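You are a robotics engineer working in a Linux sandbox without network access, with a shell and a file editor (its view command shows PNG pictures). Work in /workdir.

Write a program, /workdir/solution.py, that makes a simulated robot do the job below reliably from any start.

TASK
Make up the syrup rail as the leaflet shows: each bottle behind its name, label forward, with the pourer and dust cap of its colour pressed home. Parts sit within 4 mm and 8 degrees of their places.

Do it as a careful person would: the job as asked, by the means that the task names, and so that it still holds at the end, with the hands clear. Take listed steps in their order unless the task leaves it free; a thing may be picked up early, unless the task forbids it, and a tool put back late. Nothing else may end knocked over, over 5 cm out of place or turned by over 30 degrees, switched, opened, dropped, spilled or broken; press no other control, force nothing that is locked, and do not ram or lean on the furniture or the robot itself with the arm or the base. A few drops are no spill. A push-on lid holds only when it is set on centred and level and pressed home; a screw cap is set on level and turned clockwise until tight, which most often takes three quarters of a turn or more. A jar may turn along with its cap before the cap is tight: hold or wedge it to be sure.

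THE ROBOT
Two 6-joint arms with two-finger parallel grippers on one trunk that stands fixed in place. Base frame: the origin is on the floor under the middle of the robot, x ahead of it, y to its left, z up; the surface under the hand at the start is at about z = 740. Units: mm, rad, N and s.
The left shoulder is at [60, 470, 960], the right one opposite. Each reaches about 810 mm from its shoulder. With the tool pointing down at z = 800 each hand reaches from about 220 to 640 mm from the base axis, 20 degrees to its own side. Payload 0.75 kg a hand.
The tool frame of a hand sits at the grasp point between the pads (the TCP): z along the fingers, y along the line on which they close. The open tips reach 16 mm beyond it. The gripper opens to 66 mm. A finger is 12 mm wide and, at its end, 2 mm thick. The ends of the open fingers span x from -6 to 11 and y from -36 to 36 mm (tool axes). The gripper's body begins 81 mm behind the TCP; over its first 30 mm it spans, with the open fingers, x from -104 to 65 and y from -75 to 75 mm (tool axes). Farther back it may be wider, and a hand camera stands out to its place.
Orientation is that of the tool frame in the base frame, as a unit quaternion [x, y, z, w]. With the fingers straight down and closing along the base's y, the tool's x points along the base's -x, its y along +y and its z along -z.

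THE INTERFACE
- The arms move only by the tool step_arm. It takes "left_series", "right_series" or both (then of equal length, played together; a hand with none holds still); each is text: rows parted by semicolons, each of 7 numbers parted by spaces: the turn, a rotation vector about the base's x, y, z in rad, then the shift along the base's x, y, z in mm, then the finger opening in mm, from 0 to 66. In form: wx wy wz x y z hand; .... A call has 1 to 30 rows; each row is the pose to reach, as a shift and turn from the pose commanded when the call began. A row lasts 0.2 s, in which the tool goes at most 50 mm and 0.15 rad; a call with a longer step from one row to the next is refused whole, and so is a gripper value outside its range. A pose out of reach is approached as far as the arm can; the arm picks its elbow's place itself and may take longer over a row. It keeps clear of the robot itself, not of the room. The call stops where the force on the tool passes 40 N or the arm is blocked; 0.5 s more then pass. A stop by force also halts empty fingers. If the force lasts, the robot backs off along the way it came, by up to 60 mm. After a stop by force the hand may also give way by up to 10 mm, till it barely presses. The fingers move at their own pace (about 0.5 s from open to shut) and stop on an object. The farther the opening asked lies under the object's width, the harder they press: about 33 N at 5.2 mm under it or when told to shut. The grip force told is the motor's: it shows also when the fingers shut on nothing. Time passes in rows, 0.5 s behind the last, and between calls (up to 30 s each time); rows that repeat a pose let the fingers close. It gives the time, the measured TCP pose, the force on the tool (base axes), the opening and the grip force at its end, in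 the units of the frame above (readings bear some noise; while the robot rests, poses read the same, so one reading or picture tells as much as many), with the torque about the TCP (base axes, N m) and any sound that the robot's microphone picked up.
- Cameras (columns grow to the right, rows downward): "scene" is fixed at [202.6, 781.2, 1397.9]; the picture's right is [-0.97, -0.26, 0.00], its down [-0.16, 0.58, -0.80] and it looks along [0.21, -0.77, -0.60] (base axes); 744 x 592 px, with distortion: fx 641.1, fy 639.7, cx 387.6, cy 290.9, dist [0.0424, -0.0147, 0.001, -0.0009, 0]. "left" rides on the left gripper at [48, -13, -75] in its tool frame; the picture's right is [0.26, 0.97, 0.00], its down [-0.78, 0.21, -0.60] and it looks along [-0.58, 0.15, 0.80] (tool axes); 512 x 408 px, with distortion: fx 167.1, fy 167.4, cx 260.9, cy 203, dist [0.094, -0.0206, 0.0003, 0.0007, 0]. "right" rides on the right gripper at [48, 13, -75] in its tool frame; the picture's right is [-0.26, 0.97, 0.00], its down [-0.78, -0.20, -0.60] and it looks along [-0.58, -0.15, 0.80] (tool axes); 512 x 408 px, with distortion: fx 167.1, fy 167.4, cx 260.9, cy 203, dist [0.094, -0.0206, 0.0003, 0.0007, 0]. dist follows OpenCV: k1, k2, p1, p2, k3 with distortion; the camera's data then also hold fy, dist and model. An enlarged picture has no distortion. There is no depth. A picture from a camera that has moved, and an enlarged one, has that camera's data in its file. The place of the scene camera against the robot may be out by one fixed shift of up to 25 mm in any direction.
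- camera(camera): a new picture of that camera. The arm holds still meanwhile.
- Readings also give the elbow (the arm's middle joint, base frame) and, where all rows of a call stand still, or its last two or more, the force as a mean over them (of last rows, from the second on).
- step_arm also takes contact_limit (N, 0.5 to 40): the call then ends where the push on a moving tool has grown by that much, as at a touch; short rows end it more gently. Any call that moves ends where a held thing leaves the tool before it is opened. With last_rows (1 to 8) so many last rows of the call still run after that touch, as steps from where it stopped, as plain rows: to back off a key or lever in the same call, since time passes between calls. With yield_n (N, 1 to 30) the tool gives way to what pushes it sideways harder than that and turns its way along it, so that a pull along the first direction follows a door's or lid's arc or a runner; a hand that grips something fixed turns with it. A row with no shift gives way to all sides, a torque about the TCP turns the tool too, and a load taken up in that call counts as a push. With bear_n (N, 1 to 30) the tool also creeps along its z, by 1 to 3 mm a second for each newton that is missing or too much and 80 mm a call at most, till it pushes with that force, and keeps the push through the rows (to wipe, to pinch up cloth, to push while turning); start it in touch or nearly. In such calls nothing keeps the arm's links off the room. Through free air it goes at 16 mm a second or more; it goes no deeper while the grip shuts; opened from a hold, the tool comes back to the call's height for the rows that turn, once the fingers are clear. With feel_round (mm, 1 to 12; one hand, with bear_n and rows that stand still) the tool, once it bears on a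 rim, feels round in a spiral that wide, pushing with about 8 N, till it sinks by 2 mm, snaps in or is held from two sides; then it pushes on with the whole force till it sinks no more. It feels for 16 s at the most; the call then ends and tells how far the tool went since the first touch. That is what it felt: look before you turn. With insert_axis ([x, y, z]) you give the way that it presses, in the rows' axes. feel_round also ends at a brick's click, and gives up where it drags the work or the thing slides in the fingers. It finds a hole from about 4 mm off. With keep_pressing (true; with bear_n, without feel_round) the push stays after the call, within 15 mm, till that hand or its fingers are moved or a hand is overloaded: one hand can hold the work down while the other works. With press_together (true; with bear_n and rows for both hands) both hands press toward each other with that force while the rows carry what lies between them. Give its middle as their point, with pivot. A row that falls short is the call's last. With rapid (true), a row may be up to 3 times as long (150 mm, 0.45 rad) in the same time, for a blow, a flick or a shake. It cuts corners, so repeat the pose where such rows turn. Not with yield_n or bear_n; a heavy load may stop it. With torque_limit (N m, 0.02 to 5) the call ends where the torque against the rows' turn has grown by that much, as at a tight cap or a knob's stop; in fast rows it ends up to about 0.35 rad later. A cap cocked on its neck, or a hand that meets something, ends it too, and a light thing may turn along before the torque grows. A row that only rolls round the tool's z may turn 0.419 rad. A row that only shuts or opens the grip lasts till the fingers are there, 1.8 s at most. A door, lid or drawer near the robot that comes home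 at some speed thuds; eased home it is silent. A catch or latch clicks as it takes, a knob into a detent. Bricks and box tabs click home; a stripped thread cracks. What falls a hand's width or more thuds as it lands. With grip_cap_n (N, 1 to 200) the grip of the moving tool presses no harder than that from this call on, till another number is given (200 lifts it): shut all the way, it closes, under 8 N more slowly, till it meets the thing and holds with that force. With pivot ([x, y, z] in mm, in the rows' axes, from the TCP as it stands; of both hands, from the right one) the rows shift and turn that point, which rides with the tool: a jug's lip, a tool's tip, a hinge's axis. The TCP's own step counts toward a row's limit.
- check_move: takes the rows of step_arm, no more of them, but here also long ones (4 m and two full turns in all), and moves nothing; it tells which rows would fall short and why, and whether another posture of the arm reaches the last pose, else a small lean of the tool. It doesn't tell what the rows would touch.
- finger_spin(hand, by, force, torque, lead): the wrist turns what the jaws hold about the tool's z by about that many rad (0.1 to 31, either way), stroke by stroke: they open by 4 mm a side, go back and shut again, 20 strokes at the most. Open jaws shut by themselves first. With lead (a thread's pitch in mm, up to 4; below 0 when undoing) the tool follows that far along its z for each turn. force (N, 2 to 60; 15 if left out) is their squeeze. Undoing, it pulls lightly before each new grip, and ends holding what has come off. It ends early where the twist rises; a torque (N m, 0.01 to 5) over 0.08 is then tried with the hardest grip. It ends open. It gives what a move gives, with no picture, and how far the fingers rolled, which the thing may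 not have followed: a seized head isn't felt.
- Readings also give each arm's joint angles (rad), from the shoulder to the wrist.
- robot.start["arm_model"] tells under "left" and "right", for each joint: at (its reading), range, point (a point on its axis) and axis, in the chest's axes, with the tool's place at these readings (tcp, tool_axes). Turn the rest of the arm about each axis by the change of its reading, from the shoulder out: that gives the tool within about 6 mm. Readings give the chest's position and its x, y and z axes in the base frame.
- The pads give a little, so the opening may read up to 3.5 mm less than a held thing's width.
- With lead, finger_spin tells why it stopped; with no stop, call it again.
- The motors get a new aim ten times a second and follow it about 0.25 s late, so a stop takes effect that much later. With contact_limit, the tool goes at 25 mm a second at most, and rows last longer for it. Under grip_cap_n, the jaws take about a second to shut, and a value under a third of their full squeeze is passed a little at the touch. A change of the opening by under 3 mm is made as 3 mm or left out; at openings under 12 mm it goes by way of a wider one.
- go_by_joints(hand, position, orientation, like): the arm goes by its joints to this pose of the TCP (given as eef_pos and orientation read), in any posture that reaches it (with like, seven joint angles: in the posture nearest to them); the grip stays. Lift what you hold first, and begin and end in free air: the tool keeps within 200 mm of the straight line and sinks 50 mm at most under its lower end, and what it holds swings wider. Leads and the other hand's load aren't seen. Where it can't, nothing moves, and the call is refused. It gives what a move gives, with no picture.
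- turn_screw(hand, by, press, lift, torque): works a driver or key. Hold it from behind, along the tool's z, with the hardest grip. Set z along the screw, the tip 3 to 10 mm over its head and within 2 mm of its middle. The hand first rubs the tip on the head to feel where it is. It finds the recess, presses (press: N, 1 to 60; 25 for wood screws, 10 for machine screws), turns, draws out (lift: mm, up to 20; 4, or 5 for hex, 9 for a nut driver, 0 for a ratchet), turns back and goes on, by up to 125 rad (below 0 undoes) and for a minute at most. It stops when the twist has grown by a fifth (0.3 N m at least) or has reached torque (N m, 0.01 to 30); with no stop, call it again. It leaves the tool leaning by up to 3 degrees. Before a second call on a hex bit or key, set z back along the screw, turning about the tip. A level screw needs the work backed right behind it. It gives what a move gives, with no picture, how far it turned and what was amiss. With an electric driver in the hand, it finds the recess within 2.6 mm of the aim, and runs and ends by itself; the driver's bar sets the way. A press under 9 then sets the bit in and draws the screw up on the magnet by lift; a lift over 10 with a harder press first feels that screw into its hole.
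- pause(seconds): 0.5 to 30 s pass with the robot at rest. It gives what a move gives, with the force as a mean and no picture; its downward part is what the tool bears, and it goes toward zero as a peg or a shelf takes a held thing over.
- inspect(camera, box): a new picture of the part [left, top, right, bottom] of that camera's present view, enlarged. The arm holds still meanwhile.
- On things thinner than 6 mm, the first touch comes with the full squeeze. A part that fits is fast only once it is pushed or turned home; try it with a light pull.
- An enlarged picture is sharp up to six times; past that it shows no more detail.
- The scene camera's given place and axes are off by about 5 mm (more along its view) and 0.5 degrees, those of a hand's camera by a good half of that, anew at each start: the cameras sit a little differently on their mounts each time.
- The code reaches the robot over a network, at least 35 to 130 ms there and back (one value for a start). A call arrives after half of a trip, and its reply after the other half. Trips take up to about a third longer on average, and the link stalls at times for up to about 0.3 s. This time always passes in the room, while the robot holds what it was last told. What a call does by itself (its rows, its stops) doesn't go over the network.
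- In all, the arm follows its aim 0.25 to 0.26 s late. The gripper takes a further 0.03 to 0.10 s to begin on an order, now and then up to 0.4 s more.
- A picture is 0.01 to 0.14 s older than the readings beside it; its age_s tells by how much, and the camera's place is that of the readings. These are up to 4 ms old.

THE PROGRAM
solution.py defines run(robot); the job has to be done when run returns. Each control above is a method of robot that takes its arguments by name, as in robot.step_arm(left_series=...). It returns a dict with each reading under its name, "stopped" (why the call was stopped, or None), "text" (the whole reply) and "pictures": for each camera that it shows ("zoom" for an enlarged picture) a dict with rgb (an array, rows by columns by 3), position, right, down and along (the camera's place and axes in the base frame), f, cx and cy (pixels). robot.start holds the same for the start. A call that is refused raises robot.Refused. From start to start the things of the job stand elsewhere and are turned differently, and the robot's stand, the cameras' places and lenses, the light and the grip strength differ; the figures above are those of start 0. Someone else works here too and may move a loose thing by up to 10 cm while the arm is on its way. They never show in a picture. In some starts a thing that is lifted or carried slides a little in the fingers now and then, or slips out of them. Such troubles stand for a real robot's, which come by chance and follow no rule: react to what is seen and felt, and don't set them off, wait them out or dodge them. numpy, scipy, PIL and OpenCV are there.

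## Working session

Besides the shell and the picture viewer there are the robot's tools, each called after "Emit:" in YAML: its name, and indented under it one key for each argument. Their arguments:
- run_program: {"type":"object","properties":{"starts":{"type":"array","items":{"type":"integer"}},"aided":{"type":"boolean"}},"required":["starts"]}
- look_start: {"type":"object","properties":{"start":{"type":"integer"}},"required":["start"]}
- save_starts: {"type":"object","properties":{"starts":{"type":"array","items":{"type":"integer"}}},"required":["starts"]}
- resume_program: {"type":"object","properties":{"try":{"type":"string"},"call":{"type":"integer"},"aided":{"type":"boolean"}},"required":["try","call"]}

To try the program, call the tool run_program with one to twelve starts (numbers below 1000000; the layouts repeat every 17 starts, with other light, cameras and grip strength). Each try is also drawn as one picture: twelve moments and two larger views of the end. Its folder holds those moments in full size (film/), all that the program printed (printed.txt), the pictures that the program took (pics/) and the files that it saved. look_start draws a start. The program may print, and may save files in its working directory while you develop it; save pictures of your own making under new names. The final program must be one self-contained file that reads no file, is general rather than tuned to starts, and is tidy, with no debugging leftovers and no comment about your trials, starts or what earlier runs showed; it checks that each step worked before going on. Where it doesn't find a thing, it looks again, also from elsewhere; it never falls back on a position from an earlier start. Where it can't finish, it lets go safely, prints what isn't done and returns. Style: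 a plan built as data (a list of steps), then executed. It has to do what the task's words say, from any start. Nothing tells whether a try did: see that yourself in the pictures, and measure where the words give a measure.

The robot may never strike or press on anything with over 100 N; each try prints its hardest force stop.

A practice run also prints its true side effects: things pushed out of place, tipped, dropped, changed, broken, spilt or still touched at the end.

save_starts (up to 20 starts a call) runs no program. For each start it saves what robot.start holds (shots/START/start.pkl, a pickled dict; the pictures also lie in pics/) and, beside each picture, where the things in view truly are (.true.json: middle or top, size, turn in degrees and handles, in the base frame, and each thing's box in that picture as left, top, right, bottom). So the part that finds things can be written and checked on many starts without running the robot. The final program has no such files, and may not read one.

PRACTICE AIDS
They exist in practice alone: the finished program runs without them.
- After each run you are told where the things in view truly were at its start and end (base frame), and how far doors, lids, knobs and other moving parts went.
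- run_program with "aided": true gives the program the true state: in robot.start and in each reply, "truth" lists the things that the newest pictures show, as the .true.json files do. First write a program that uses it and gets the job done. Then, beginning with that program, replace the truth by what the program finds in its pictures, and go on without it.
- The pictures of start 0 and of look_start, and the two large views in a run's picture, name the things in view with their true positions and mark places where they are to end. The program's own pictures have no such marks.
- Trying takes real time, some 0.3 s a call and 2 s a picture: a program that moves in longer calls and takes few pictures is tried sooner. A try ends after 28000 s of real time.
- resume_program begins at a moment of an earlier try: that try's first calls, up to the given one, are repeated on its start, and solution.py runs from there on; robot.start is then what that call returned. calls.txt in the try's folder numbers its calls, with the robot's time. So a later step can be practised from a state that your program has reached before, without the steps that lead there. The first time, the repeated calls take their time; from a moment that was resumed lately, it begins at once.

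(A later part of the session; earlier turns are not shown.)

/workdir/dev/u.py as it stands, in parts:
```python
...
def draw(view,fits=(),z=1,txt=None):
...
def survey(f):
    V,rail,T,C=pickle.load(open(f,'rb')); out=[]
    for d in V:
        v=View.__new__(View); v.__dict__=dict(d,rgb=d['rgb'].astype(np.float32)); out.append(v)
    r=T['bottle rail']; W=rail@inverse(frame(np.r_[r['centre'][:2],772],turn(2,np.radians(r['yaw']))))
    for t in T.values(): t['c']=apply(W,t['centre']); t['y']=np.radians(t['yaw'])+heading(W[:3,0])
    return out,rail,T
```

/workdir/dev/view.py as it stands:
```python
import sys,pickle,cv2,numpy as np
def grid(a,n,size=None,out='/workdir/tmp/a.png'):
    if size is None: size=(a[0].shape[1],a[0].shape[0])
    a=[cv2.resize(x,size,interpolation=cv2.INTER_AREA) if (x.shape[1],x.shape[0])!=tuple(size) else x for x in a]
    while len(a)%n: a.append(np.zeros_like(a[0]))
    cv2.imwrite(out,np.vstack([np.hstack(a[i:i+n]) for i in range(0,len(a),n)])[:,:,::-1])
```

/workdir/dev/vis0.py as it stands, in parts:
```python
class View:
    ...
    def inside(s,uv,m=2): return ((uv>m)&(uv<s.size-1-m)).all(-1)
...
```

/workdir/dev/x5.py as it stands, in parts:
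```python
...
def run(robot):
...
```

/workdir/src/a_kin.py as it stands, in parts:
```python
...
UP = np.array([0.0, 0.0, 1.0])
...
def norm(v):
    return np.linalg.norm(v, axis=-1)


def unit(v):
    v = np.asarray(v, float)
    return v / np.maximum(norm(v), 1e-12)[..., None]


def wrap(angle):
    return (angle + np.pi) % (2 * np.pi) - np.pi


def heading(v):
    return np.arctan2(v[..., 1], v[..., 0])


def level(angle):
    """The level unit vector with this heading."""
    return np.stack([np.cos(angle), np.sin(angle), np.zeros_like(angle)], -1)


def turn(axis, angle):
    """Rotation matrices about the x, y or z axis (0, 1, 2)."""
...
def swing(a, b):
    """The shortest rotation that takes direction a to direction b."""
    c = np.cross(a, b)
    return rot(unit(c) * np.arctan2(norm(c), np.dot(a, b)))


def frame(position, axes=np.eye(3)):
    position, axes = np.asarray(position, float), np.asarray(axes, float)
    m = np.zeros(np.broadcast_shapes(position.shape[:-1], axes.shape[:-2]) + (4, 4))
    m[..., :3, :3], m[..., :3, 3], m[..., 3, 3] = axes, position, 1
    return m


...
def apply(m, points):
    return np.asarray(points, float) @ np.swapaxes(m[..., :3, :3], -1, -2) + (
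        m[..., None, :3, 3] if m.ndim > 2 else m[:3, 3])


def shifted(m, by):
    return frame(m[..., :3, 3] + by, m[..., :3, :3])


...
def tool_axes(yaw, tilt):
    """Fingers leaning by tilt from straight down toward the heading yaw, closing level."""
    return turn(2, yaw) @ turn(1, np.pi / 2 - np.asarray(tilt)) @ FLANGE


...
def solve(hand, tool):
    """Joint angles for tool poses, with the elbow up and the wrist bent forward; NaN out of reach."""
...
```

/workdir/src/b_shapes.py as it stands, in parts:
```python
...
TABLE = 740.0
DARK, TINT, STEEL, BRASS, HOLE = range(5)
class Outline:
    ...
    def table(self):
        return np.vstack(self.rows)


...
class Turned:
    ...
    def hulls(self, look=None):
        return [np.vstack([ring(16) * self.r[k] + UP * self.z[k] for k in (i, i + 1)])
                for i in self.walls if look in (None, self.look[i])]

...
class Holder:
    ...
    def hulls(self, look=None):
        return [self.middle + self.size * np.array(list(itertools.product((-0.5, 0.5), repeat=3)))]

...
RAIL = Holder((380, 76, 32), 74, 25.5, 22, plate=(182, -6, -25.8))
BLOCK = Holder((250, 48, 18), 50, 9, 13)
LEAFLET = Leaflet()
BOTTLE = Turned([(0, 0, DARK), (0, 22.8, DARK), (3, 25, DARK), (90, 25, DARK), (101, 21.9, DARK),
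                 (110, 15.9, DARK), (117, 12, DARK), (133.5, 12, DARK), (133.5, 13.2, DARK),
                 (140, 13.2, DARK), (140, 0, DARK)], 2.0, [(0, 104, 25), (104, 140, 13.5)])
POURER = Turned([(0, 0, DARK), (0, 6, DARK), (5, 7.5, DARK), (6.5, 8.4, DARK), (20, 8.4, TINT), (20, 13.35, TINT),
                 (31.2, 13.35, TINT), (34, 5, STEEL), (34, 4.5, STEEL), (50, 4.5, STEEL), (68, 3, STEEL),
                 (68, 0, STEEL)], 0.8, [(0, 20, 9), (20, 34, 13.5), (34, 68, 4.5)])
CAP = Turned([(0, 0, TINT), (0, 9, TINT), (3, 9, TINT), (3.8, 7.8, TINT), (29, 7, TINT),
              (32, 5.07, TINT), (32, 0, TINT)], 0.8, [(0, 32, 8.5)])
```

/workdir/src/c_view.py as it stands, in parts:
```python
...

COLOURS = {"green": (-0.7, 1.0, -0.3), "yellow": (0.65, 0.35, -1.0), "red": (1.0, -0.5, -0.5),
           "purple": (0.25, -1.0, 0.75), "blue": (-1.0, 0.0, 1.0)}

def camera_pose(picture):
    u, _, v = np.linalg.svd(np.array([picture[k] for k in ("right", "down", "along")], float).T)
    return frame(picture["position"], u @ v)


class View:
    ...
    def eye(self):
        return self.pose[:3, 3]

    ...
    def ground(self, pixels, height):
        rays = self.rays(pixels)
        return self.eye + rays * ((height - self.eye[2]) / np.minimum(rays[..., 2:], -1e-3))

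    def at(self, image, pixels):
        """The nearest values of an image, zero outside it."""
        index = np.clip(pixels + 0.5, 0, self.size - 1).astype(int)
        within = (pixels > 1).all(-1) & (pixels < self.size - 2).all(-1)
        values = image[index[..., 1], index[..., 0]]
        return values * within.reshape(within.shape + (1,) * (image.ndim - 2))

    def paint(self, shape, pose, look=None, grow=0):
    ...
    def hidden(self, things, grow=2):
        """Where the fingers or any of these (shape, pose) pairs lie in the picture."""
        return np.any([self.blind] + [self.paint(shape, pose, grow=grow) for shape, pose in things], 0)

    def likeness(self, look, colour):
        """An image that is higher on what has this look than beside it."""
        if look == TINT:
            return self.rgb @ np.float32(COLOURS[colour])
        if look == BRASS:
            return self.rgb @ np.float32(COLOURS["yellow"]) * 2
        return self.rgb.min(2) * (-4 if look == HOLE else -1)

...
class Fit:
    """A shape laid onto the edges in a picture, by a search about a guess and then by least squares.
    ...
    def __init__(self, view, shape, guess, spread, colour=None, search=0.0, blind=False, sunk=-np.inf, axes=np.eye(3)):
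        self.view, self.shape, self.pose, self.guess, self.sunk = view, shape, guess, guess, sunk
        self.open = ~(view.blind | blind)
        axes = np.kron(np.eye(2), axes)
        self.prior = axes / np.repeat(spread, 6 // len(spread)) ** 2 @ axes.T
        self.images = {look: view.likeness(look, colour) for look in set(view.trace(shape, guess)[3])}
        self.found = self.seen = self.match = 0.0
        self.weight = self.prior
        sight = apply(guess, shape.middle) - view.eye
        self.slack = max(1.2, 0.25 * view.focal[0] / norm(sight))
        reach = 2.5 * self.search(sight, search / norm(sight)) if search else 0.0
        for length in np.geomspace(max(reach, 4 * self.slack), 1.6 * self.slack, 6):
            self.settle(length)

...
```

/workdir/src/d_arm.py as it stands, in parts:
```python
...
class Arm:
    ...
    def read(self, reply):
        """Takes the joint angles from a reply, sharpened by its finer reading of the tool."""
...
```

```bash
cd /workdir && cat > tmp/m.py <<'E'
exec(open('/workdir/dev/u.py').read())
import cProfile,pstats
V,rail,T=survey('runs/017_start1/survey.pkl')
B=[frame(np.r_[t['c'][:2],740]) for n,t in T.items() if n.endswith(' bottle')]
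def go():
    for v in V:
        t=time.time(); hid=v.hidden([(BOTTLE,Q) for Q in B]); print(round(time.time()-t,2),end=' ')
cProfile.run('go()','tmp/prof'); pstats.Stats('tmp/prof').sort_stats('tottime').print_stats(3)
E
time python3 tmp/m.py | tail -12
```

```text
         63325 function calls in 0.098 seconds

   Ordered by: internal time
   List reduced from 55 to 3 due to restriction <3>

   ncalls  tottime  percall  cumtime  percall filename:lineno(function)
      753    0.015    0.000    0.019    0.000 /workdir/src/c_view.py:28(bent)
      110    0.012    0.000    0.090    0.001 /workdir/src/c_view.py:59(paint)
     1540    0.008    0.000    0.025    0.000 /workdir/src/b_shapes.py:28(ring)


real	0m0.705s
user	0m0.777s
sys	0m0.108s
```

```bash
cd /workdir && python3 - <<'E'
s=open('src/c_view.py').read()
i=s.index('COLOURS = {'); j=s.index('def camera_pose')
s=s[:i]+'''HUES = {"green": 2.15, "yellow": 0.82, "red": -0.02, "purple": -1.55, "blue": -2.48}
PALEST = {"green": 0.05, "yellow": 0.12, "red": 0.17, "purple": 0.05, "blue": 0.05}
CHROMA = np.float32([[1, -0.5, -0.5], [0, 0.866, -0.866], [0, 0, 0]])


def chroma(rgb, hue):
    return rgb @ np.float32(level(hue) @ CHROMA)


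def tinted(rgb, colour):
    along, across = chroma(rgb, HUES[colour]), chroma(rgb, HUES[colour] + np.pi / 2)
    return (along > np.maximum(PALEST[colour], 0.22 * rgb.max(-1))) & (np.abs(across) < 0.3 * along)


def darkness(rgb):
    return np.clip((0.58 - rgb.min(-1)) / 0.15, -1, 1)


def creaminess(rgb):
    return np.clip((chroma(rgb, HUES["yellow"]) / (rgb.max(-1) + 0.01) - 0.06) / 0.05, -1, 1) * (rgb.min(-1) > 0.45)


'''+s[j:]
s=s.replace('''            return self.rgb @ np.float32(COLOURS[colour])
        if look == BRASS:
            return self.rgb @ np.float32(COLOURS["yellow"]) * 2
''','''            return chroma(self.rgb, HUES[colour])
        if look == BRASS:
            return chroma(self.rgb, HUES["yellow"]) * 2
''')
s=s.replace('''        """Where the fingers or any of these (shape, pose) pairs lie in the picture."""
        return np.any([self.blind] + [self.paint(shape, pose, grow=grow) for shape, pose in things], 0)
''','''        """Where the fingers or any of these things lie in the picture, with a rim of grow mm."""
        return np.any([self.blind] + [self.paint(thing.shape, thing.pose, grow=int(1 + grow * self.scale(thing.middle)))
                                      for thing in things], 0)

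    def scale(self, point):
        """Pixels for each mm at a point."""
        return self.focal[0] / max(norm(point - self.eye), 60)

    def faces(self, point):
        return unit(point - self.eye) @ self.pose[:3, 2] > 0.4
''')
s=s.replace('''        self.slack = max(1.2, 0.25 * view.focal[0] / norm(sight))
''','''        self.slack = max(1.2, 0.25 * view.scale(view.eye + sight))
        if not view.faces(view.eye + sight):
            return
''')
open('src/c_view.py','w').write(s)
E
cat > src/b_things.py <<'E'

# ---------------------------------------------------------------- things

SYRUPS = {"green": "mint", "yellow": "honey", "red": "berry", "purple": "violet", "blue": "orgeat"}
LABEL_SPAN = np.radians(70)


class Grip:
    """Where on a part's axis the pads close, how far the hand leans from that axis, and how near its tips."""

    def __init__(self, height, pitch, deep, width, cost):
        self.height, self.pitch, self.width, self.cost = height, pitch, width, cost
        self.opening = min(width + 16, 66)
        self.tool = frame(UP * height, tool_axes(0.0, pitch)) @ frame([-1 - deep / 8, 0, -deep])


class Kind:
    """A sort of part: how it lies, how deep it sinks into its place, its weight and the push that seats it."""

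    def __init__(self, name, shape, lies, sink, weight, push, grips):
        self.name, self.shape, self.lies, self.sink = name, shape, lies, sink
        self.weight, self.push, self.grips = weight, push, [Grip(*grip) for grip in grips]

    def standing(self, spot):
        return frame(np.r_[spot[:2], TABLE])

    def lying(self, spot, yaw):
        height, tilt = self.lies
        return frame(np.r_[spot[:2], TABLE + height], turn(2, yaw) @ turn(1, tilt)) @ frame(-self.shape.middle)


BOTTLES = Kind("bottle", BOTTLE, (25, np.pi / 2), 22, 2.5, 0,
               [(135, pitch, 0, 26.4, cost) for pitch, cost in ((0.5, 0), (0.3, 0.4), (0.75, 0.3), (0, 1.2), (-0.5, 2))]
               + [(78, pitch, 0, 50, 6) for pitch in (1.1, 1.35, 1.57, -1.35, -1.57)])
POURERS = Kind("pourer", POURER, (13.4, np.pi / 2), 20, 0.1, 30,
               [(29, pitch, 8, 26.7, cost) for pitch, cost in (
                   (0.5, 0), (0.25, 0.2), (0, 0.5), (0.75, 0.1), (0.95, 0.3), (1.2, 0.6), (1.57, 1.2),
                   (-0.4, 2.5), (-0.95, 2.5), (-1.25, 2), (-1.57, 2))])
CAPS = Kind("dust cap", CAP, (8.2, 1.62), 27, 0.03, 28,
            [(16, pitch, 8, 15, cost) for pitch, cost in ((0.5, 0), (0.25, 0.1), (0, 0.4), (0.75, 0.1), (-0.4, 2.5))]
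            + [(16, pitch, 11.5, 15, cost) for pitch, cost in (
                (0.9, 0.6), (1.05, 0.6), (1.3, 0.8), (1.57, 1.2), (-0.95, 2.5), (-1.25, 2), (-1.57, 2))])


class Thing:
    """Something on the table. It is found when its pose is known, and sure as long as it is seen there."""

    colour = None

    def __init__(self, name, shape, pose=None):
        self.name, self.shape, self.pose, self.sure = name, shape, pose, False

    @property
    def middle(self):
        return apply(self.pose, self.shape.middle)

    def envelope(self, rim):
        points = apply(self.pose, np.vstack(self.shape.hulls()))
        return points + unit(points - self.middle) * rim


class Place:
    """Where a part can rest: on the table, or sunk into a base, in whose frame its pose then is."""

    def __init__(self, local, base=None, sink=0.0):
        self.local, self.base, self.sink = local, base, sink

    @property
    def pose(self):
        return self.local if self.base is None else self.base.pose @ self.local


class Part(Thing):
    """A bottle, pourer or cap. A bottle's x points at the middle of its label, to within doubt."""

    def __init__(self, kind, colour, home):
        super().__init__(f"{SYRUPS[colour] if kind is BOTTLES else colour} {kind.name}", kind.shape)
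        self.kind, self.colour, self.home = kind, colour, home
        self.base, self.sunk, self.doubt, self.seated = None, -1.0, np.pi, False

    @property
    def upright(self):
        return self.pose[2, 2] > 0.9

    def rest(self, place, pose):
        self.pose, self.base, self.sure = pose, place.base, True
        self.sunk = -1.0 if place.base is None else max(place.sink, 19.5) * (self.kind is not CAPS) - 0.1
E
cat > src/f_find.py <<'E'

# ---------------------------------------------------------------- finding things

CELL = 4.0
FIELD = np.stack(np.meshgrid(np.arange(180, 860, CELL), np.arange(-760, 760, CELL), [0.0], indexing="ij"), -1)[:, :, 0]


def from_above(views, heights, measure, without=()):
    """A measure of the colour all over the field at some heights: its mean over the views, 0 where unseen."""
    points = FIELD + UP * (TABLE + np.reshape(heights, (-1, 1, 1, 1)))
    total, count = 0.0, 0.3
    for view in views:
        pixels = view.pixels(points)
        shown = view.at(~view.hidden(without), pixels)
        total, count = total + shown * view.at(measure(view.rgb), pixels), count + shown
    return np.float32(total / count)


def blurred(image, width):
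    return cv2.GaussianBlur(image, (0, 0), width / CELL)


def peaks(image, least, spacing):
    """The field's points where an image is highest, best first."""
    image, found = image.copy(), []
    while image.max() > least and len(found) < 8:
        found.append(FIELD[np.unravel_index(image.argmax(), image.shape)] + UP * TABLE)
        image[norm(FIELD[..., :2] - found[-1][:2]) < spacing] = least
    return found


def flat(pose, height):
    """The same pose set level at a height."""
    return frame(np.r_[pose[:2, 3], height], turn(2, heading(pose[:3, 0])))


def bar_guesses(image, size, yaws=(-42, 42), bare_behind=True):
    """Likely poses of a bar that lies across the table and is high in the image, the likeliest first."""
    (length, width), guesses = np.array(size[:2]) / 2, []
    span = np.arange(-62, 63) * CELL
    window = np.stack(np.meshgrid(span, span, [0.0], indexing="ij"), -1)[:, :, 0]
    for yaw in np.radians(np.arange(yaws[0], yaws[1] + 1, 3) - 90):
        x, y, _ = np.moveaxis(window @ turn(2, yaw), -1, 0)
        within, beyond, beside = np.abs(x) < length, np.abs(np.abs(x) - length - 20) < 14, np.abs(y) < width
        areas = (within & beside, within & (np.abs(y - width - 18) < 12), within & (np.abs(y + width + 22) < 12), beyond & beside)
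        bar, back, front, ends = (cv2.filter2D(image, -1, np.float32(a / a.sum()), borderType=cv2.BORDER_CONSTANT) for a in areas)
        score = 2 * bar - 1.5 * (np.maximum(back, front) if bare_behind else front) - 0.7 * ends
        i = np.unravel_index(score.argmax(), score.shape)
        guesses.append((score[i], frame(FIELD[i] + UP * TABLE, turn(2, yaw))))
    guesses.sort(key=lambda guess: -guess[0])
    return [pose for k, (_, pose) in enumerate(guesses)
            if all(norm(pose[:3, 3] - other[:3, 3]) > 30 for _, other in guesses[:k])][:3]


def find_holder(views, shape, without, least):
    """The pose of the rail or the block, or None."""
    height = shape.size[2]
    for guess in bar_guesses(from_above(views, height, darkness, without)[0], shape.size):
        guess = shifted(guess, UP * height)
        near = sorted((view for view in views if view.at(~view.blind, view.pixels(guess[:3, 3]))),
                      key=lambda view: norm(view.eye - guess[:3, 3]))[:4]
        fits = []
        for view in near:
            blind = view.hidden(without)
            fit = Fit(view, shape, guess, (30, 0.1), search=35, blind=blind)
            fits += [fit] + [Fit(view, shape, fit.pose @ frame(hole), (10, 0.05), search=8, blind=blind) for hole in shape.holes[[1, 3]]]
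        fits = [fit for fit in fits if fit.match > least and fit.seen > 0.45]
        if fits:
            return flat(max(fits, key=lambda fit: fit.match * fit.seen ** 0.3).pose, TABLE + height)
    return None


def find_top(views):
    """How far each point of the field lies inside the white table's edge."""
    white = cv2.erode(np.uint8(from_above(views, 0, darkness)[0] < -0.6), np.ones((5, 5), np.uint8))
    _, labels, stats, _ = cv2.connectedComponentsWithStats(white)
    top = np.zeros_like(white)
    cv2.fillConvexPoly(top, cv2.convexHull(cv2.findNonZero(np.uint8(labels == 1 + stats[1:, 4].argmax()))), 1)
    return cv2.distanceTransform(top, cv2.DIST_L2, 3) * CELL


def find_leaflet(views, without):
    cream = from_above(views, 10, creaminess, without)[0]
    foot = bar_guesses(cream, (LEAFLET.size[0], 40), (-21, 21), bare_behind=False)[0]
    return foot @ frame([0, -24, 0]) @ LEAFLET.lean


def bottle_guesses(views, without):
    layers = from_above(views, (45, 75, 100, 128), darkness, without)
    return peaks(np.mean([blurred(layer, width) for layer, width in zip(layers, (16, 16, 14, 6))], 0), 0.45, 45)


def agreed(fits):
    """The place on which fits from several views agree."""
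    weights = [np.linalg.inv(np.linalg.inv(fit.weight)[:3, :3] + 4 * np.eye(3)) for fit in fits]
    return np.linalg.solve(sum(weights), sum(w @ fit.pose[:3, 3] for w, fit in zip(weights, fits)))


def read_label(fits, colour):
    """How much of a label of this colour shows on a fitted bottle, its heading and the doubt of that."""
    angles, evidence = np.radians(np.arange(360)), np.zeros(360)
    for fit in fits:
        view, normals = fit.view, level(angles) @ swing(UP, fit.pose[:3, 2]).T
        points = fit.pose[:3, 3] + 25 * normals + np.multiply.outer([42, 45, 58, 75, 79], fit.pose[:3, 2])[:, None]
        across = view.eye - fit.pose[:3, 3]
        across -= fit.pose[:3, 2] * (across @ fit.pose[:3, 2])
        facing = (unit(across - 25 * normals) * normals).sum(1)
        pixels = view.pixels(points)
        shown = view.at(fit.open, pixels)
        share = (tinted(view.at(view.rgb, pixels), colour) & shown).sum(0) / np.maximum(shown.sum(0), 1)
        evidence += np.clip(facing - 0.25, 0, 1) * (shown.sum(0) > 1) * (2 * share - 1) * view.scale(points[2, 0])
    scores = (np.abs(wrap(angles[:, None] - angles)) < LABEL_SPAN) @ evidence
    scale = np.abs(evidence).max() + 1e-6
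    best = angles[scores.argmax()]
    misses = wrap(angles[scores >= scores.max() - 0.8 * scale] - best)
    return np.maximum(evidence, 0).sum() / scale, best + (misses.max() + misses.min()) / 2, np.ptp(misses) / 2 + 0.01


def recognise(view, part, places, blind):
    """The score, place and pose of the best of some ways in which a part may rest in the middle of a view."""
    look = DARK if part.kind is BOTTLES else TINT
    shows = (darkness(view.rgb) > 0 if look == DARK else tinted(view.rgb, part.colour)) & ~blind
    count, labels, stats, centres = cv2.connectedComponentsWithStats(np.uint8(shows))
    if count < 2:
        return 0.0, None, None
    label = 1 + (stats[1:, 4] / (1 + (norm(centres[1:] - view.size / 2) / 100) ** 2)).argmax()
    shows, tries = labels == label, []

    def overlap(pose):
        model = view.paint(part.shape, pose, look) & ~blind
        return (model & shows).sum() / (model | shows).sum()

    for place in places:
        pose = place.pose
        for _ in range(3):
            model = np.argwhere(view.paint(part.shape, pose, look) & ~blind)
            if len(model):
                a, b = view.ground([model.mean(0)[::-1], centres[label]], apply(pose, part.shape.middle)[2])
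                pose = shifted(pose, b - a)
        if place.base is None or norm(pose[:3, 3] - place.pose[:3, 3]) < 15:
            tries.append((overlap(pose), place, pose))
    results = [(0.0, None, None)]
    for _, place, pose in sorted(tries, key=lambda entry: -entry[0])[:8]:
        fit = Fit(view, part.shape, pose, (5, 5, 2.5, 0.03, 0.03, 0.15), part.colour, 3, blind, place.sunk)
        results.append((min(overlap(fit.pose), 0.9) * fit.match, place, fit.pose))
    return max(results, key=lambda result: result[0])
E
python3 - <<'E'
s=open('/workdir/src/b_things.py').read()
s=s.replace('''    """Where a part can rest: on the table, or sunk into a base, in whose frame its pose then is."""

    def __init__(self, local, base=None, sink=0.0):
        self.local, self.base, self.sink = local, base, sink
''','''    """Where a part can rest: on the table, or in a base, in whose frame its pose then is.

    The part goes in by sink, and what lies under its own height sunk is hidden there.
    """

    def __init__(self, local, base=None, sink=0.0, sunk=-1.0):
        self.local, self.base, self.sink, self.sunk = local, base, sink, sunk
''')
i=s.index('        self.base, self.sunk, self.doubt')
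s=s[:i]+'''        self.place, self.doubt, self.seated = None, np.pi, False

    @property
    def upright(self):
        return self.pose[2, 2] > 0.9

    def rest(self, place, pose):
        self.place, self.pose, self.sure = place, pose, True
'''
open('/workdir/src/b_things.py','w').write(s)
E
cat > tmp/m.py <<'E'
exec(open('/workdir/dev/u.py').read())
N={v:k for k,v in SYRUPS.items()}
for s in (1,3,8,10,12,15):
    V,rail,T=survey(f'runs/017_start{s}/survey.pkl'); t0=time.time()
    R=Thing('rail',RAIL,rail); top=find_top(V); inside=FIELD[top>0]
    print(s,'front',inside[:,0].min(),'y',inside[:,1].min(),inside[:,1].max(),end=' ')
    known=[R]; L=Thing('l',LEAFLET,find_leaflet(V,known)); known.append(L); print('leaflet',L.pose[:2,3],np.degrees(heading(L.pose[:3,0])),end=' ')
    p=find_holder(V,BLOCK,known,.6); print('block',p if p is None else (p[:2,3]-T['blue pourer']['c'][:2],np.degrees(wrap(heading(p[:3,0])-T['blue pourer']['y']))),round(time.time()-t0,1))
    known.append(Thing('b',BLOCK,p)); B=[]
    G=bottle_guesses(V,known)
    for g in G:
        others=[Thing('',BOTTLE,frame(h)) for h in G if h is not g]
        fits=[Fit(v,BOTTLE,frame(g),(10,10,2,.01,.01,.01),search=14,blind=v.hidden(others)) for v in V if norm(v.eye-g)<650]
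        fits=[f for f in fits if f.match>.5 and f.seen>.4]
        if not fits: print('   ghost',g); continue
        p=agreed(fits); n,t=min(((n,t) for n,t in T.items() if n.endswith(' bottle')),key=lambda x:norm(x[1]['c'][:2]-p[:2])); c=N[n.split()[0]]
        L={k:read_label(fits,k) for k in HUES}
        print('  ',n[:6],len(fits),np.median([f.match for f in fits]).round(2),(p[:2]-t['c'][:2]).round(1),'own',round(L[c][0]),'other',round(max(v[0] for k,v in L.items() if k!=c)),'yaw err',np.degrees([wrap(L[c][1]-t['y']+np.pi/2),L[c][2]]).round())
    print(round(time.time()-t0,1))
E
time python3 tmp/m.py
```

```text
1 front 352.0 y -596.0 532.0 leaflet [692.03 -66.74] -93.0 block (array([-4.02, -2.1 ]), np.float64(0.12768286681594254)) 4.3
   ghost [832. 628. 740.]
   ghost [832. 576. 740.]
   ghost [284. -88. 740.]
   berry  1 0.53 [-244.   253.5] own 0 other 0 yaw err [44. 71.]
   orgeat 1 0.54 [-283.  -155.1] own 0 other 0 yaw err [-1. 66.]
   ghost [ 252. -184.  740.]
   ghost [ 252. -120.  740.]
   orgeat 1 0.61 [-255.2 -119.2] own 0 other 0 yaw err [-57.  72.]
12.3
3 front 352.0 y -560.0 576.0 leaflet [704.03  77.26] -93.0 block (array([-2.2 ,  0.77]), np.float64(0.3352152837988228)) 4.3
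   ghost [ 252. -120.  740.]
   ghost [268. -76. 740.]
   ghost [288. -24. 740.]
   ghost [296.  40. 740.]
   ghost [836. 608. 740.]
   ghost [ 240. -164.  740.]
   ghost [220. -68. 740.]
   ghost [ 236. -212.  740.]
12.6
8 front 348.0 y -704.0 424.0 leaflet [ 480.03 -161.26] -87.0 block (array([-0.7 , 12.45]), np.float64(0.1370183479052095)) 3.8
   ghost [820. 488. 740.]
   mint b 1 0.53 [-277.4  344.3] own 0 other 0 yaw err [-85.  57.]
   ghost [ 252. -104.  740.]
   ghost [264. -60. 740.]
   ghost [ 232. -196.  740.]
   ghost [828. 536. 740.]
   ghost [292.   0. 740.]
   ghost [220. -72. 740.]
10.2
10 front 244.0 y -656.0 472.0 leaflet [424.82 -85.79] -105.00000000000001 block (array([-1.66,  0.03]), np.float64(-0.45173379749775655)) 4.3
   ghost [740. 524. 740.]
   ghost [ 192. -208.  740.]
   ghost [752. 568. 740.]
   ghost [192. -72. 740.]
   ghost [ 180. -164.  740.]
   ghost [ 204. -124.  740.]
   ghost [220.  36. 740.]
   ghost [220.  88. 740.]
11.3
12 front 300.0 y -652.0 480.0 leaflet [648.13  29.49] -84.0 block (array([0.31, 0.26]), np.float64(-0.49237334414636125)) 3.9
   ghost [248. -32. 740.]
   ghost [ 248. -104.  740.]
   ghost [ 232. -204.  740.]
   ghost [232. 268. 740.]
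   ghost [240. 220. 740.]
   berry  1 0.57 [-358.1  210.5] own 0 other 0 yaw err [13. 85.]
   ghost [220. -68. 740.]
   ghost [240.  16. 740.]
10.9
15 front 308.0 y -704.0 428.0 leaflet [656.03 -86.74] -93.0 block (array([-0.04,  0.95]), np.float64(-0.1410961147605698)) 4.0
   ghost [772. 488. 740.]
   ghost [ 252. -200.  740.]
   ghost [232. 200. 740.]
   ghost [ 256. -148.  740.]
   orgeat 1 0.51 [-237.8   12.7] own 0 other 0 yaw err [-12.  90.]
   ghost [232. 248. 740.]
   ghost [ 256. -100.  740.]
   ghost [252. -52. 740.]
10.6
real	1m8.926s
user	1m7.195s
sys	0m1.199s
```

```bash
cd /workdir && python3 - <<'E'
s=open('/workdir/src/f_find.py').read()
s=s.replace('''def from_above(views, heights, measure, without=()):
    """A measure of the colour all over the field at some heights: its mean over the views, 0 where unseen."""
''','''def on_field(image, points):
    index = np.clip((points[..., :2] - FIELD[0, 0, :2]) / CELL + 0.5, 0, np.array(image.shape) - 1).astype(int)
    return image[index[..., 0], index[..., 1]]


def from_above(views, heights, measure, without=(), top=None):
    """A measure of the colour all over the field at some heights: its mean over the views, 0 where unseen.

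    With top, only what is seen against the white table counts.
    """
''').replace('''        shown = view.at(~view.hidden(without), pixels)
        total, count''','''        shown = view.at(~view.hidden(without), pixels)
        if top is not None:
            behind = view.eye + (points - view.eye) * (view.eye[2] - TABLE) / np.maximum(view.eye[2] - points[..., 2:], 1)
            shown &= (on_field(top, behind) > 0) & (top > 0)
        total, count''')
s=s.replace('''def find_leaflet(views, without):
    cream = from_above(views, 10, creaminess, without)[0]
    foot = bar_guesses(cream, (LEAFLET.size[0], 40), (-21, 21), bare_behind=False)[0]
    return foot @ frame([0, -24, 0]) @ LEAFLET.lean
''','''def find_leaflet(views, without, top):
    """The pose of the leaflet, which stands on the far half of the table."""
    cream = from_above(views, 0, creaminess, without, top)[0]
    cream[FIELD[..., 0] < FIELD[top > 0][:, 0].min() + 280] = -1
    return bar_guesses(cream, (LEAFLET.size[0], 70), (-21, 21), bare_behind=False)[0] @ frame([0, -40, 0]) @ LEAFLET.lean
''').replace("def bottle_guesses(views, without):\n    layers = from_above(views, (45, 75, 100, 128), darkness, without)","def bottle_guesses(views, without, top):\n    layers = from_above(views, (20, 50, 80, 128), darkness, without, top)")
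open('/workdir/src/f_find.py','w').write(s)
s=open('/workdir/tmp/m.py').read()
s=s.replace('find_leaflet(V,known)','find_leaflet(V,known,top)').replace('bottle_guesses(V,known)','bottle_guesses(V,known,top)')
s=s.replace("    print(round(time.time()-t0,1))","    print(round(time.time()-t0,1)); ims.append(np.ascontiguousarray(draw(V[0],[],1))); m=V[0].paint(LEAFLET,L.pose); ims[-1][m]=ims[-1][m]*.7+[0,0,70]").replace("for s in (1,","ims=[]\nfor s in (1,")+"grid([np.ascontiguousarray(i[::-1,::-1]) for i in ims],3)\n"
open('/workdir/tmp/m.py','w').write(s)
E
time python3 tmp/m.py
```

```text
1 front 352.0 y -596.0 532.0 leaflet [ 624. -552.] -90.0 block (array([-4.02, -2.1 ]), np.float64(0.12768286681594254)) 4.4
   berry  11 1.0 [-2.  -2.4] own 90 other 0 yaw err [-4.  3.]
7.0Traceback (most recent call last):
  File "/workdir/tmp/m.py", line 20, in <module>
    print(round(time.time()-t0,1)); ims.append(np.ascontiguousarray(draw(V[0],[],1))); m=V[0].paint(LEAFLET,L.pose); ims[-1][m]=ims[-1][m]*.7+[0,0,70]
                                                                                                            ^^^^^^
AttributeError: 'dict' object has no attribute 'pose'

real	0m7.647s
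user	0m7.303s
sys	0m0.498s
```

```bash
cd /workdir && cat > tmp/m2.py <<'E'
exec(open('/workdir/dev/u.py').read())
ims=[]
g=lambda a:np.ascontiguousarray(np.repeat(np.clip(a*127+127,0,255).astype(np.uint8)[::-1,::-1,None],3,2))
for s in (1,3,8,10,12,15):
    V,rail,T=survey(f'runs/017_start{s}/survey.pkl')
    known=[Thing('rail',RAIL,rail)]; top=find_top(V)
    ims.append(g(from_above(V,0,creaminess,known,top)[0]))
    ims+=[g(a) for a in from_above(V,(20,50,80,128),darkness,known,top)]
grid(ims,5)
E
python3 tmp/m2.py
```

```text
(no output)
```

View /workdir/tmp/a.png

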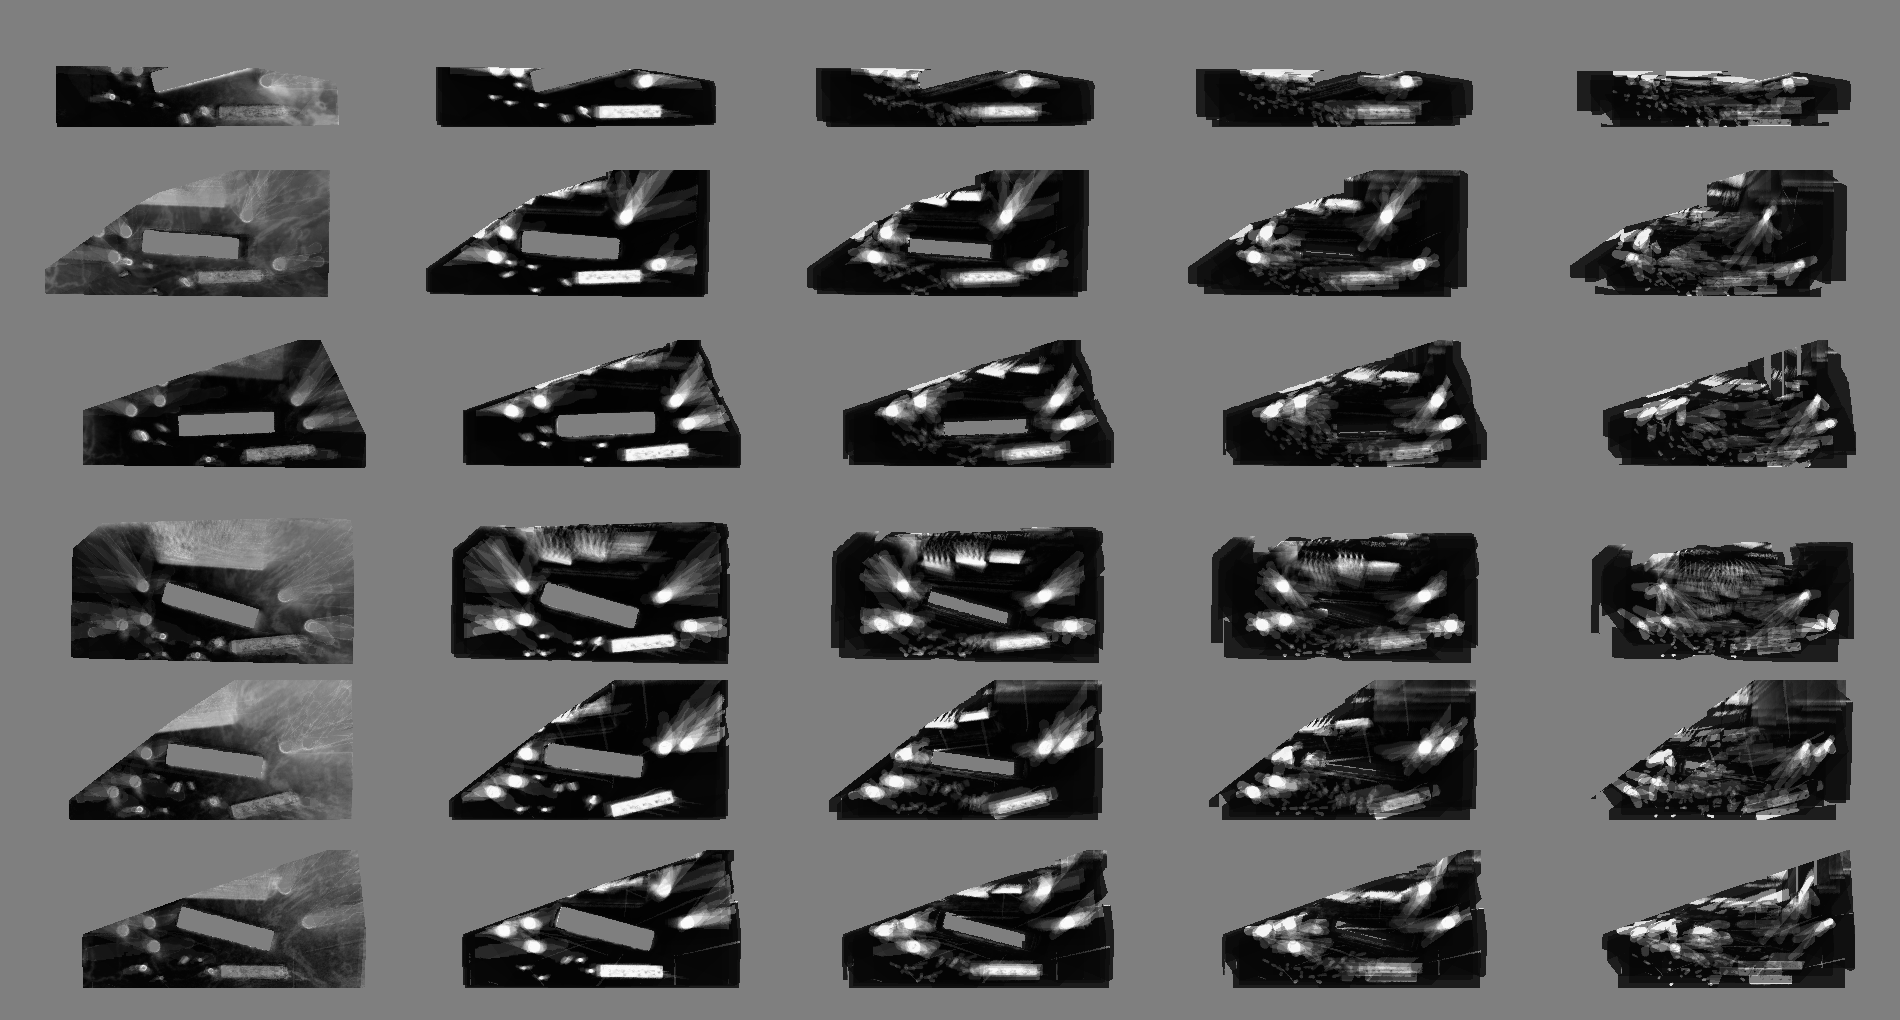

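```bash
cd /workdir && python3 - <<'E'
s=open('/workdir/src/f_find.py').read()
i=s.index('def find_top'); j=s.index('def find_leaflet')
s=s[:i]+'''def find_top(views):
    """How far each point of the field lies inside the white table's edge."""
    white = cv2.erode(np.uint8(from_above(views, 0, darkness)[0] < -0.4), np.ones((5, 5), np.uint8))
    _, labels, stats, _ = cv2.connectedComponentsWithStats(white)
    cells = np.argwhere(labels == 1 + stats[1:, 4].argmax())[:, ::-1]
    back = cells[:, 1].min() + TABLE_DEPTH / CELL
    top = np.zeros_like(white)
    cv2.fillConvexPoly(top, cv2.convexHull(np.int32(np.r_[cells, [[cells[:, 0].min(), back], [cells[:, 0].max(), back]]])), 1)
    return cv2.distanceTransform(top, cv2.DIST_L2, 3) * CELL


'''+s[j:]
s=s.replace("CELL = 4.0\n","CELL, TABLE_DEPTH = 4.0, 580.0\n")
s=s.replace('''    cream = from_above(views, 0, creaminess, without, top)[0]
    cream[FIELD[..., 0] < FIELD[top > 0][:, 0].min() + 280] = -1
    return bar_guesses(cream, (LEAFLET.size[0], 70), (-21, 21), bare_behind=False)[0] @ frame([0, -40, 0]) @ LEAFLET.lean
''','''    cream = from_above(views, 0, creaminess, without, top)[0]
    depth = FIELD[..., 0] - FIELD[top > 0][:, 0].min()
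    allowed = (np.abs(depth - 400) < 90) & (top > 60) & (np.abs(FIELD[..., 1]) < 350)
    return bar_guesses(cream, (LEAFLET.size[0], 50), 21, allowed, False)[0] @ frame([0, -30, 0]) @ LEAFLET.lean
''').replace("def bar_guesses(image, size, yaws=(-42, 42), bare_behind=True):","def bar_guesses(image, size, slant=42, allowed=True, bare_behind=True):").replace("np.arange(yaws[0], yaws[1] + 1, 3)","np.arange(-slant, slant + 1, 3)")
s=s.replace("        score = 2 * bar - 1.5 * (np.maximum(back, front) if bare_behind else front) - 0.7 * ends\n","        score = np.where(allowed, 2.2 * bar - 1.5 * (np.maximum(back, front) if bare_behind else front) - 0.7 * ends, -9)\n")
s=s.replace('''    layers = from_above(views, (20, 50, 80, 128), darkness, without, top)
    return peaks(np.mean([blurred(layer, width) for layer, width in zip(layers, (16, 16, 14, 6))], 0), 0.45, 45)''','''    return peaks(blurred(from_above(views, (15, 45, 75), darkness, without, top).mean(0), 14), 0.3, 48)''')
open('/workdir/src/f_find.py','w').write(s)
s=open('/workdir/src/c_view.py').read()
s=s.replace('''    return np.clip((chroma(rgb, HUES["yellow"]) / (rgb.max(-1) + 0.01) - 0.06) / 0.05, -1, 1) * (rgb.min(-1) > 0.45)''','''    return np.clip(chroma(rgb, HUES["yellow"]) / (rgb.max(-1) + 0.01) / 0.08, -1, 2) * (rgb.min(-1) > 0.45)''')
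open('/workdir/src/c_view.py','w').write(s)
s=open('/workdir/tmp/m.py').read()
s=s.replace("L={k:read","LL={k:read").replace("L[c]","LL[c]").replace("in L.items","in LL.items")
open('/workdir/tmp/m.py','w').write(s)
E
time python3 tmp/m.py
```

```text
1 front 352.0 y -600.0 532.0 leaflet [698.04 -58.43] -93.0 block (array([-4.02, -2.1 ]), np.float64(0.12768286681594254)) 4.5
   violet 7 1.0 [2.3 0.1] own 112 other 0 yaw err [-2.  3.]
   orgeat 13 0.98 [2.5 0.6] own 103 other 0 yaw err [-1.  2.]
   honey  6 0.96 [4.5 2.5] own 32 other 0 yaw err [2. 2.]
   mint b 9 1.0 [-0.5 -4.3] own 38 other 0 yaw err [1. 3.]
   berry  11 1.0 [-2.1 -2.4] own 90 other 0 yaw err [-4.  3.]
   ghost [856. 168. 740.]
   ghost [856. 216. 740.]
   ghost [812. 148. 740.]
13.5
3 front 352.0 y -560.0 576.0 leaflet [710.04  89.57] -93.0 block (array([-2.2 ,  0.77]), np.float64(0.3352152837988228)) 4.1
   berry  8 1.0 [0.7 0. ] own 38 other 0 yaw err [1. 2.]
   honey  11 0.98 [1.6 1.5] own 94 other 0 yaw err [3. 2.]
   violet 7 0.99 [1.1 2.2] own 65 other 0 yaw err [0. 3.]
   orgeat 7 1.0 [-0.2  1.3] own 83 other 1 yaw err [2. 2.]
   mint b 7 1.0 [-0.9 -0.4] own 27 other 0 yaw err [2. 2.]
   ghost [856. 308. 740.]
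   ghost [856. 356. 740.]
   ghost [ 716. -260.  740.]
12.4
8 front 348.0 y -708.0 424.0 leaflet [ 714.16 -132.86] -96.00000000000001 block (array([-0.7 , 12.45]), np.float64(0.1370183479052095)) 4.0
   honey  7 0.99 [0.4 2.3] own 112 other 0 yaw err [2. 6.]
   orgeat 11 1.0 [-0.3  2. ] own 104 other 0 yaw err [1. 3.]
   berry  9 0.99 [ 2.2 -1.4] own 39 other 0 yaw err [-0.  2.]
   honey  1 0.67 [143.2 -45.7] own 0 other 0 yaw err [-134.   89.]
   violet 7 1.0 [-2.2  2. ] own 97 other 0 yaw err [2. 2.]
   mint b 6 1.0 [ 1.  -1.4] own 42 other 0 yaw err [1. 2.]
   honey  1 0.52 [110.8 -41.7] own 0 other 0 yaw err [-144.   80.]
   ghost [856. 132. 740.]
11.1
10 front 244.0 y -660.0 476.0 leaflet [626.04 -82.43] -93.0 block (array([-1.66,  0.03]), np.float64(-0.45173379749775655)) 4.5
   orgeat 9 1.0 [-0.3  1.5] own 60 other 0 yaw err [1. 2.]
   honey  13 0.97 [0.9 0.7] own 6 other 0 yaw err [-2.  5.]
   berry  12 1.0 [-1.9 -3. ] own 9 other 0 yaw err [-0.  4.]
   violet 5 0.99 [-1.3  2.2] own 104 other 0 yaw err [3. 3.]
   mint b 5 1.0 [-3.4 -2.5] own 3 other 0 yaw err [3. 5.]
   ghost [740. 132. 740.]
   ghost [776. 164. 740.]
   ghost [772.  96. 740.]
13.9
12 front 300.0 y -652.0 484.0 leaflet [650.37  31.31] -81.0 block (array([0.31, 0.26]), np.float64(-0.49237334414636125)) 4.0
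   ghost [856. 340. 740.]
   ghost [856. 388. 740.]
   ghost [856. 292. 740.]
   mint b 7 1.0 [ 1.7 -1.8] own 42 other 0 yaw err [2. 2.]
   ghost [856. 436. 740.]
   berry  10 1.0 [ 0.9 -0.9] own 93 other 0 yaw err [-2.  4.]
   honey  10 0.93 [0.1 0.9] own 85 other 0 yaw err [2. 3.]
   orgeat 7 1.0 [-0.5  0.6] own 38 other 0 yaw err [-2.  2.]
9.4
15 front 304.0 y -704.0 428.0 leaflet [654.04 -90.43] -93.0 block (array([-0.04,  0.95]), np.float64(-0.1410961147605698)) 4.3
   ghost [856. 148. 740.]
   berry  9 1.0 [ 0.6 -0.7] own 0 other 0 yaw err [-16.  22.]
   ghost [856. 100. 740.]
   honey  8 0.95 [1.4 2.8] own 11 other 0 yaw err [-1.  4.]
   violet 6 0.99 [1.  3.3] own 33 other 0 yaw err [2. 2.]
   mint b 6 0.99 [-1.4 -0.8] own 32 other 0 yaw err [2. 2.]
   ghost [812. 128. 740.]
   orgeat 7 0.99 [-0.2  2.7] own 76 other 0 yaw err [3. 6.]
12.0
real	1m13.048s
user	1m11.899s
sys	0m0.779s
```

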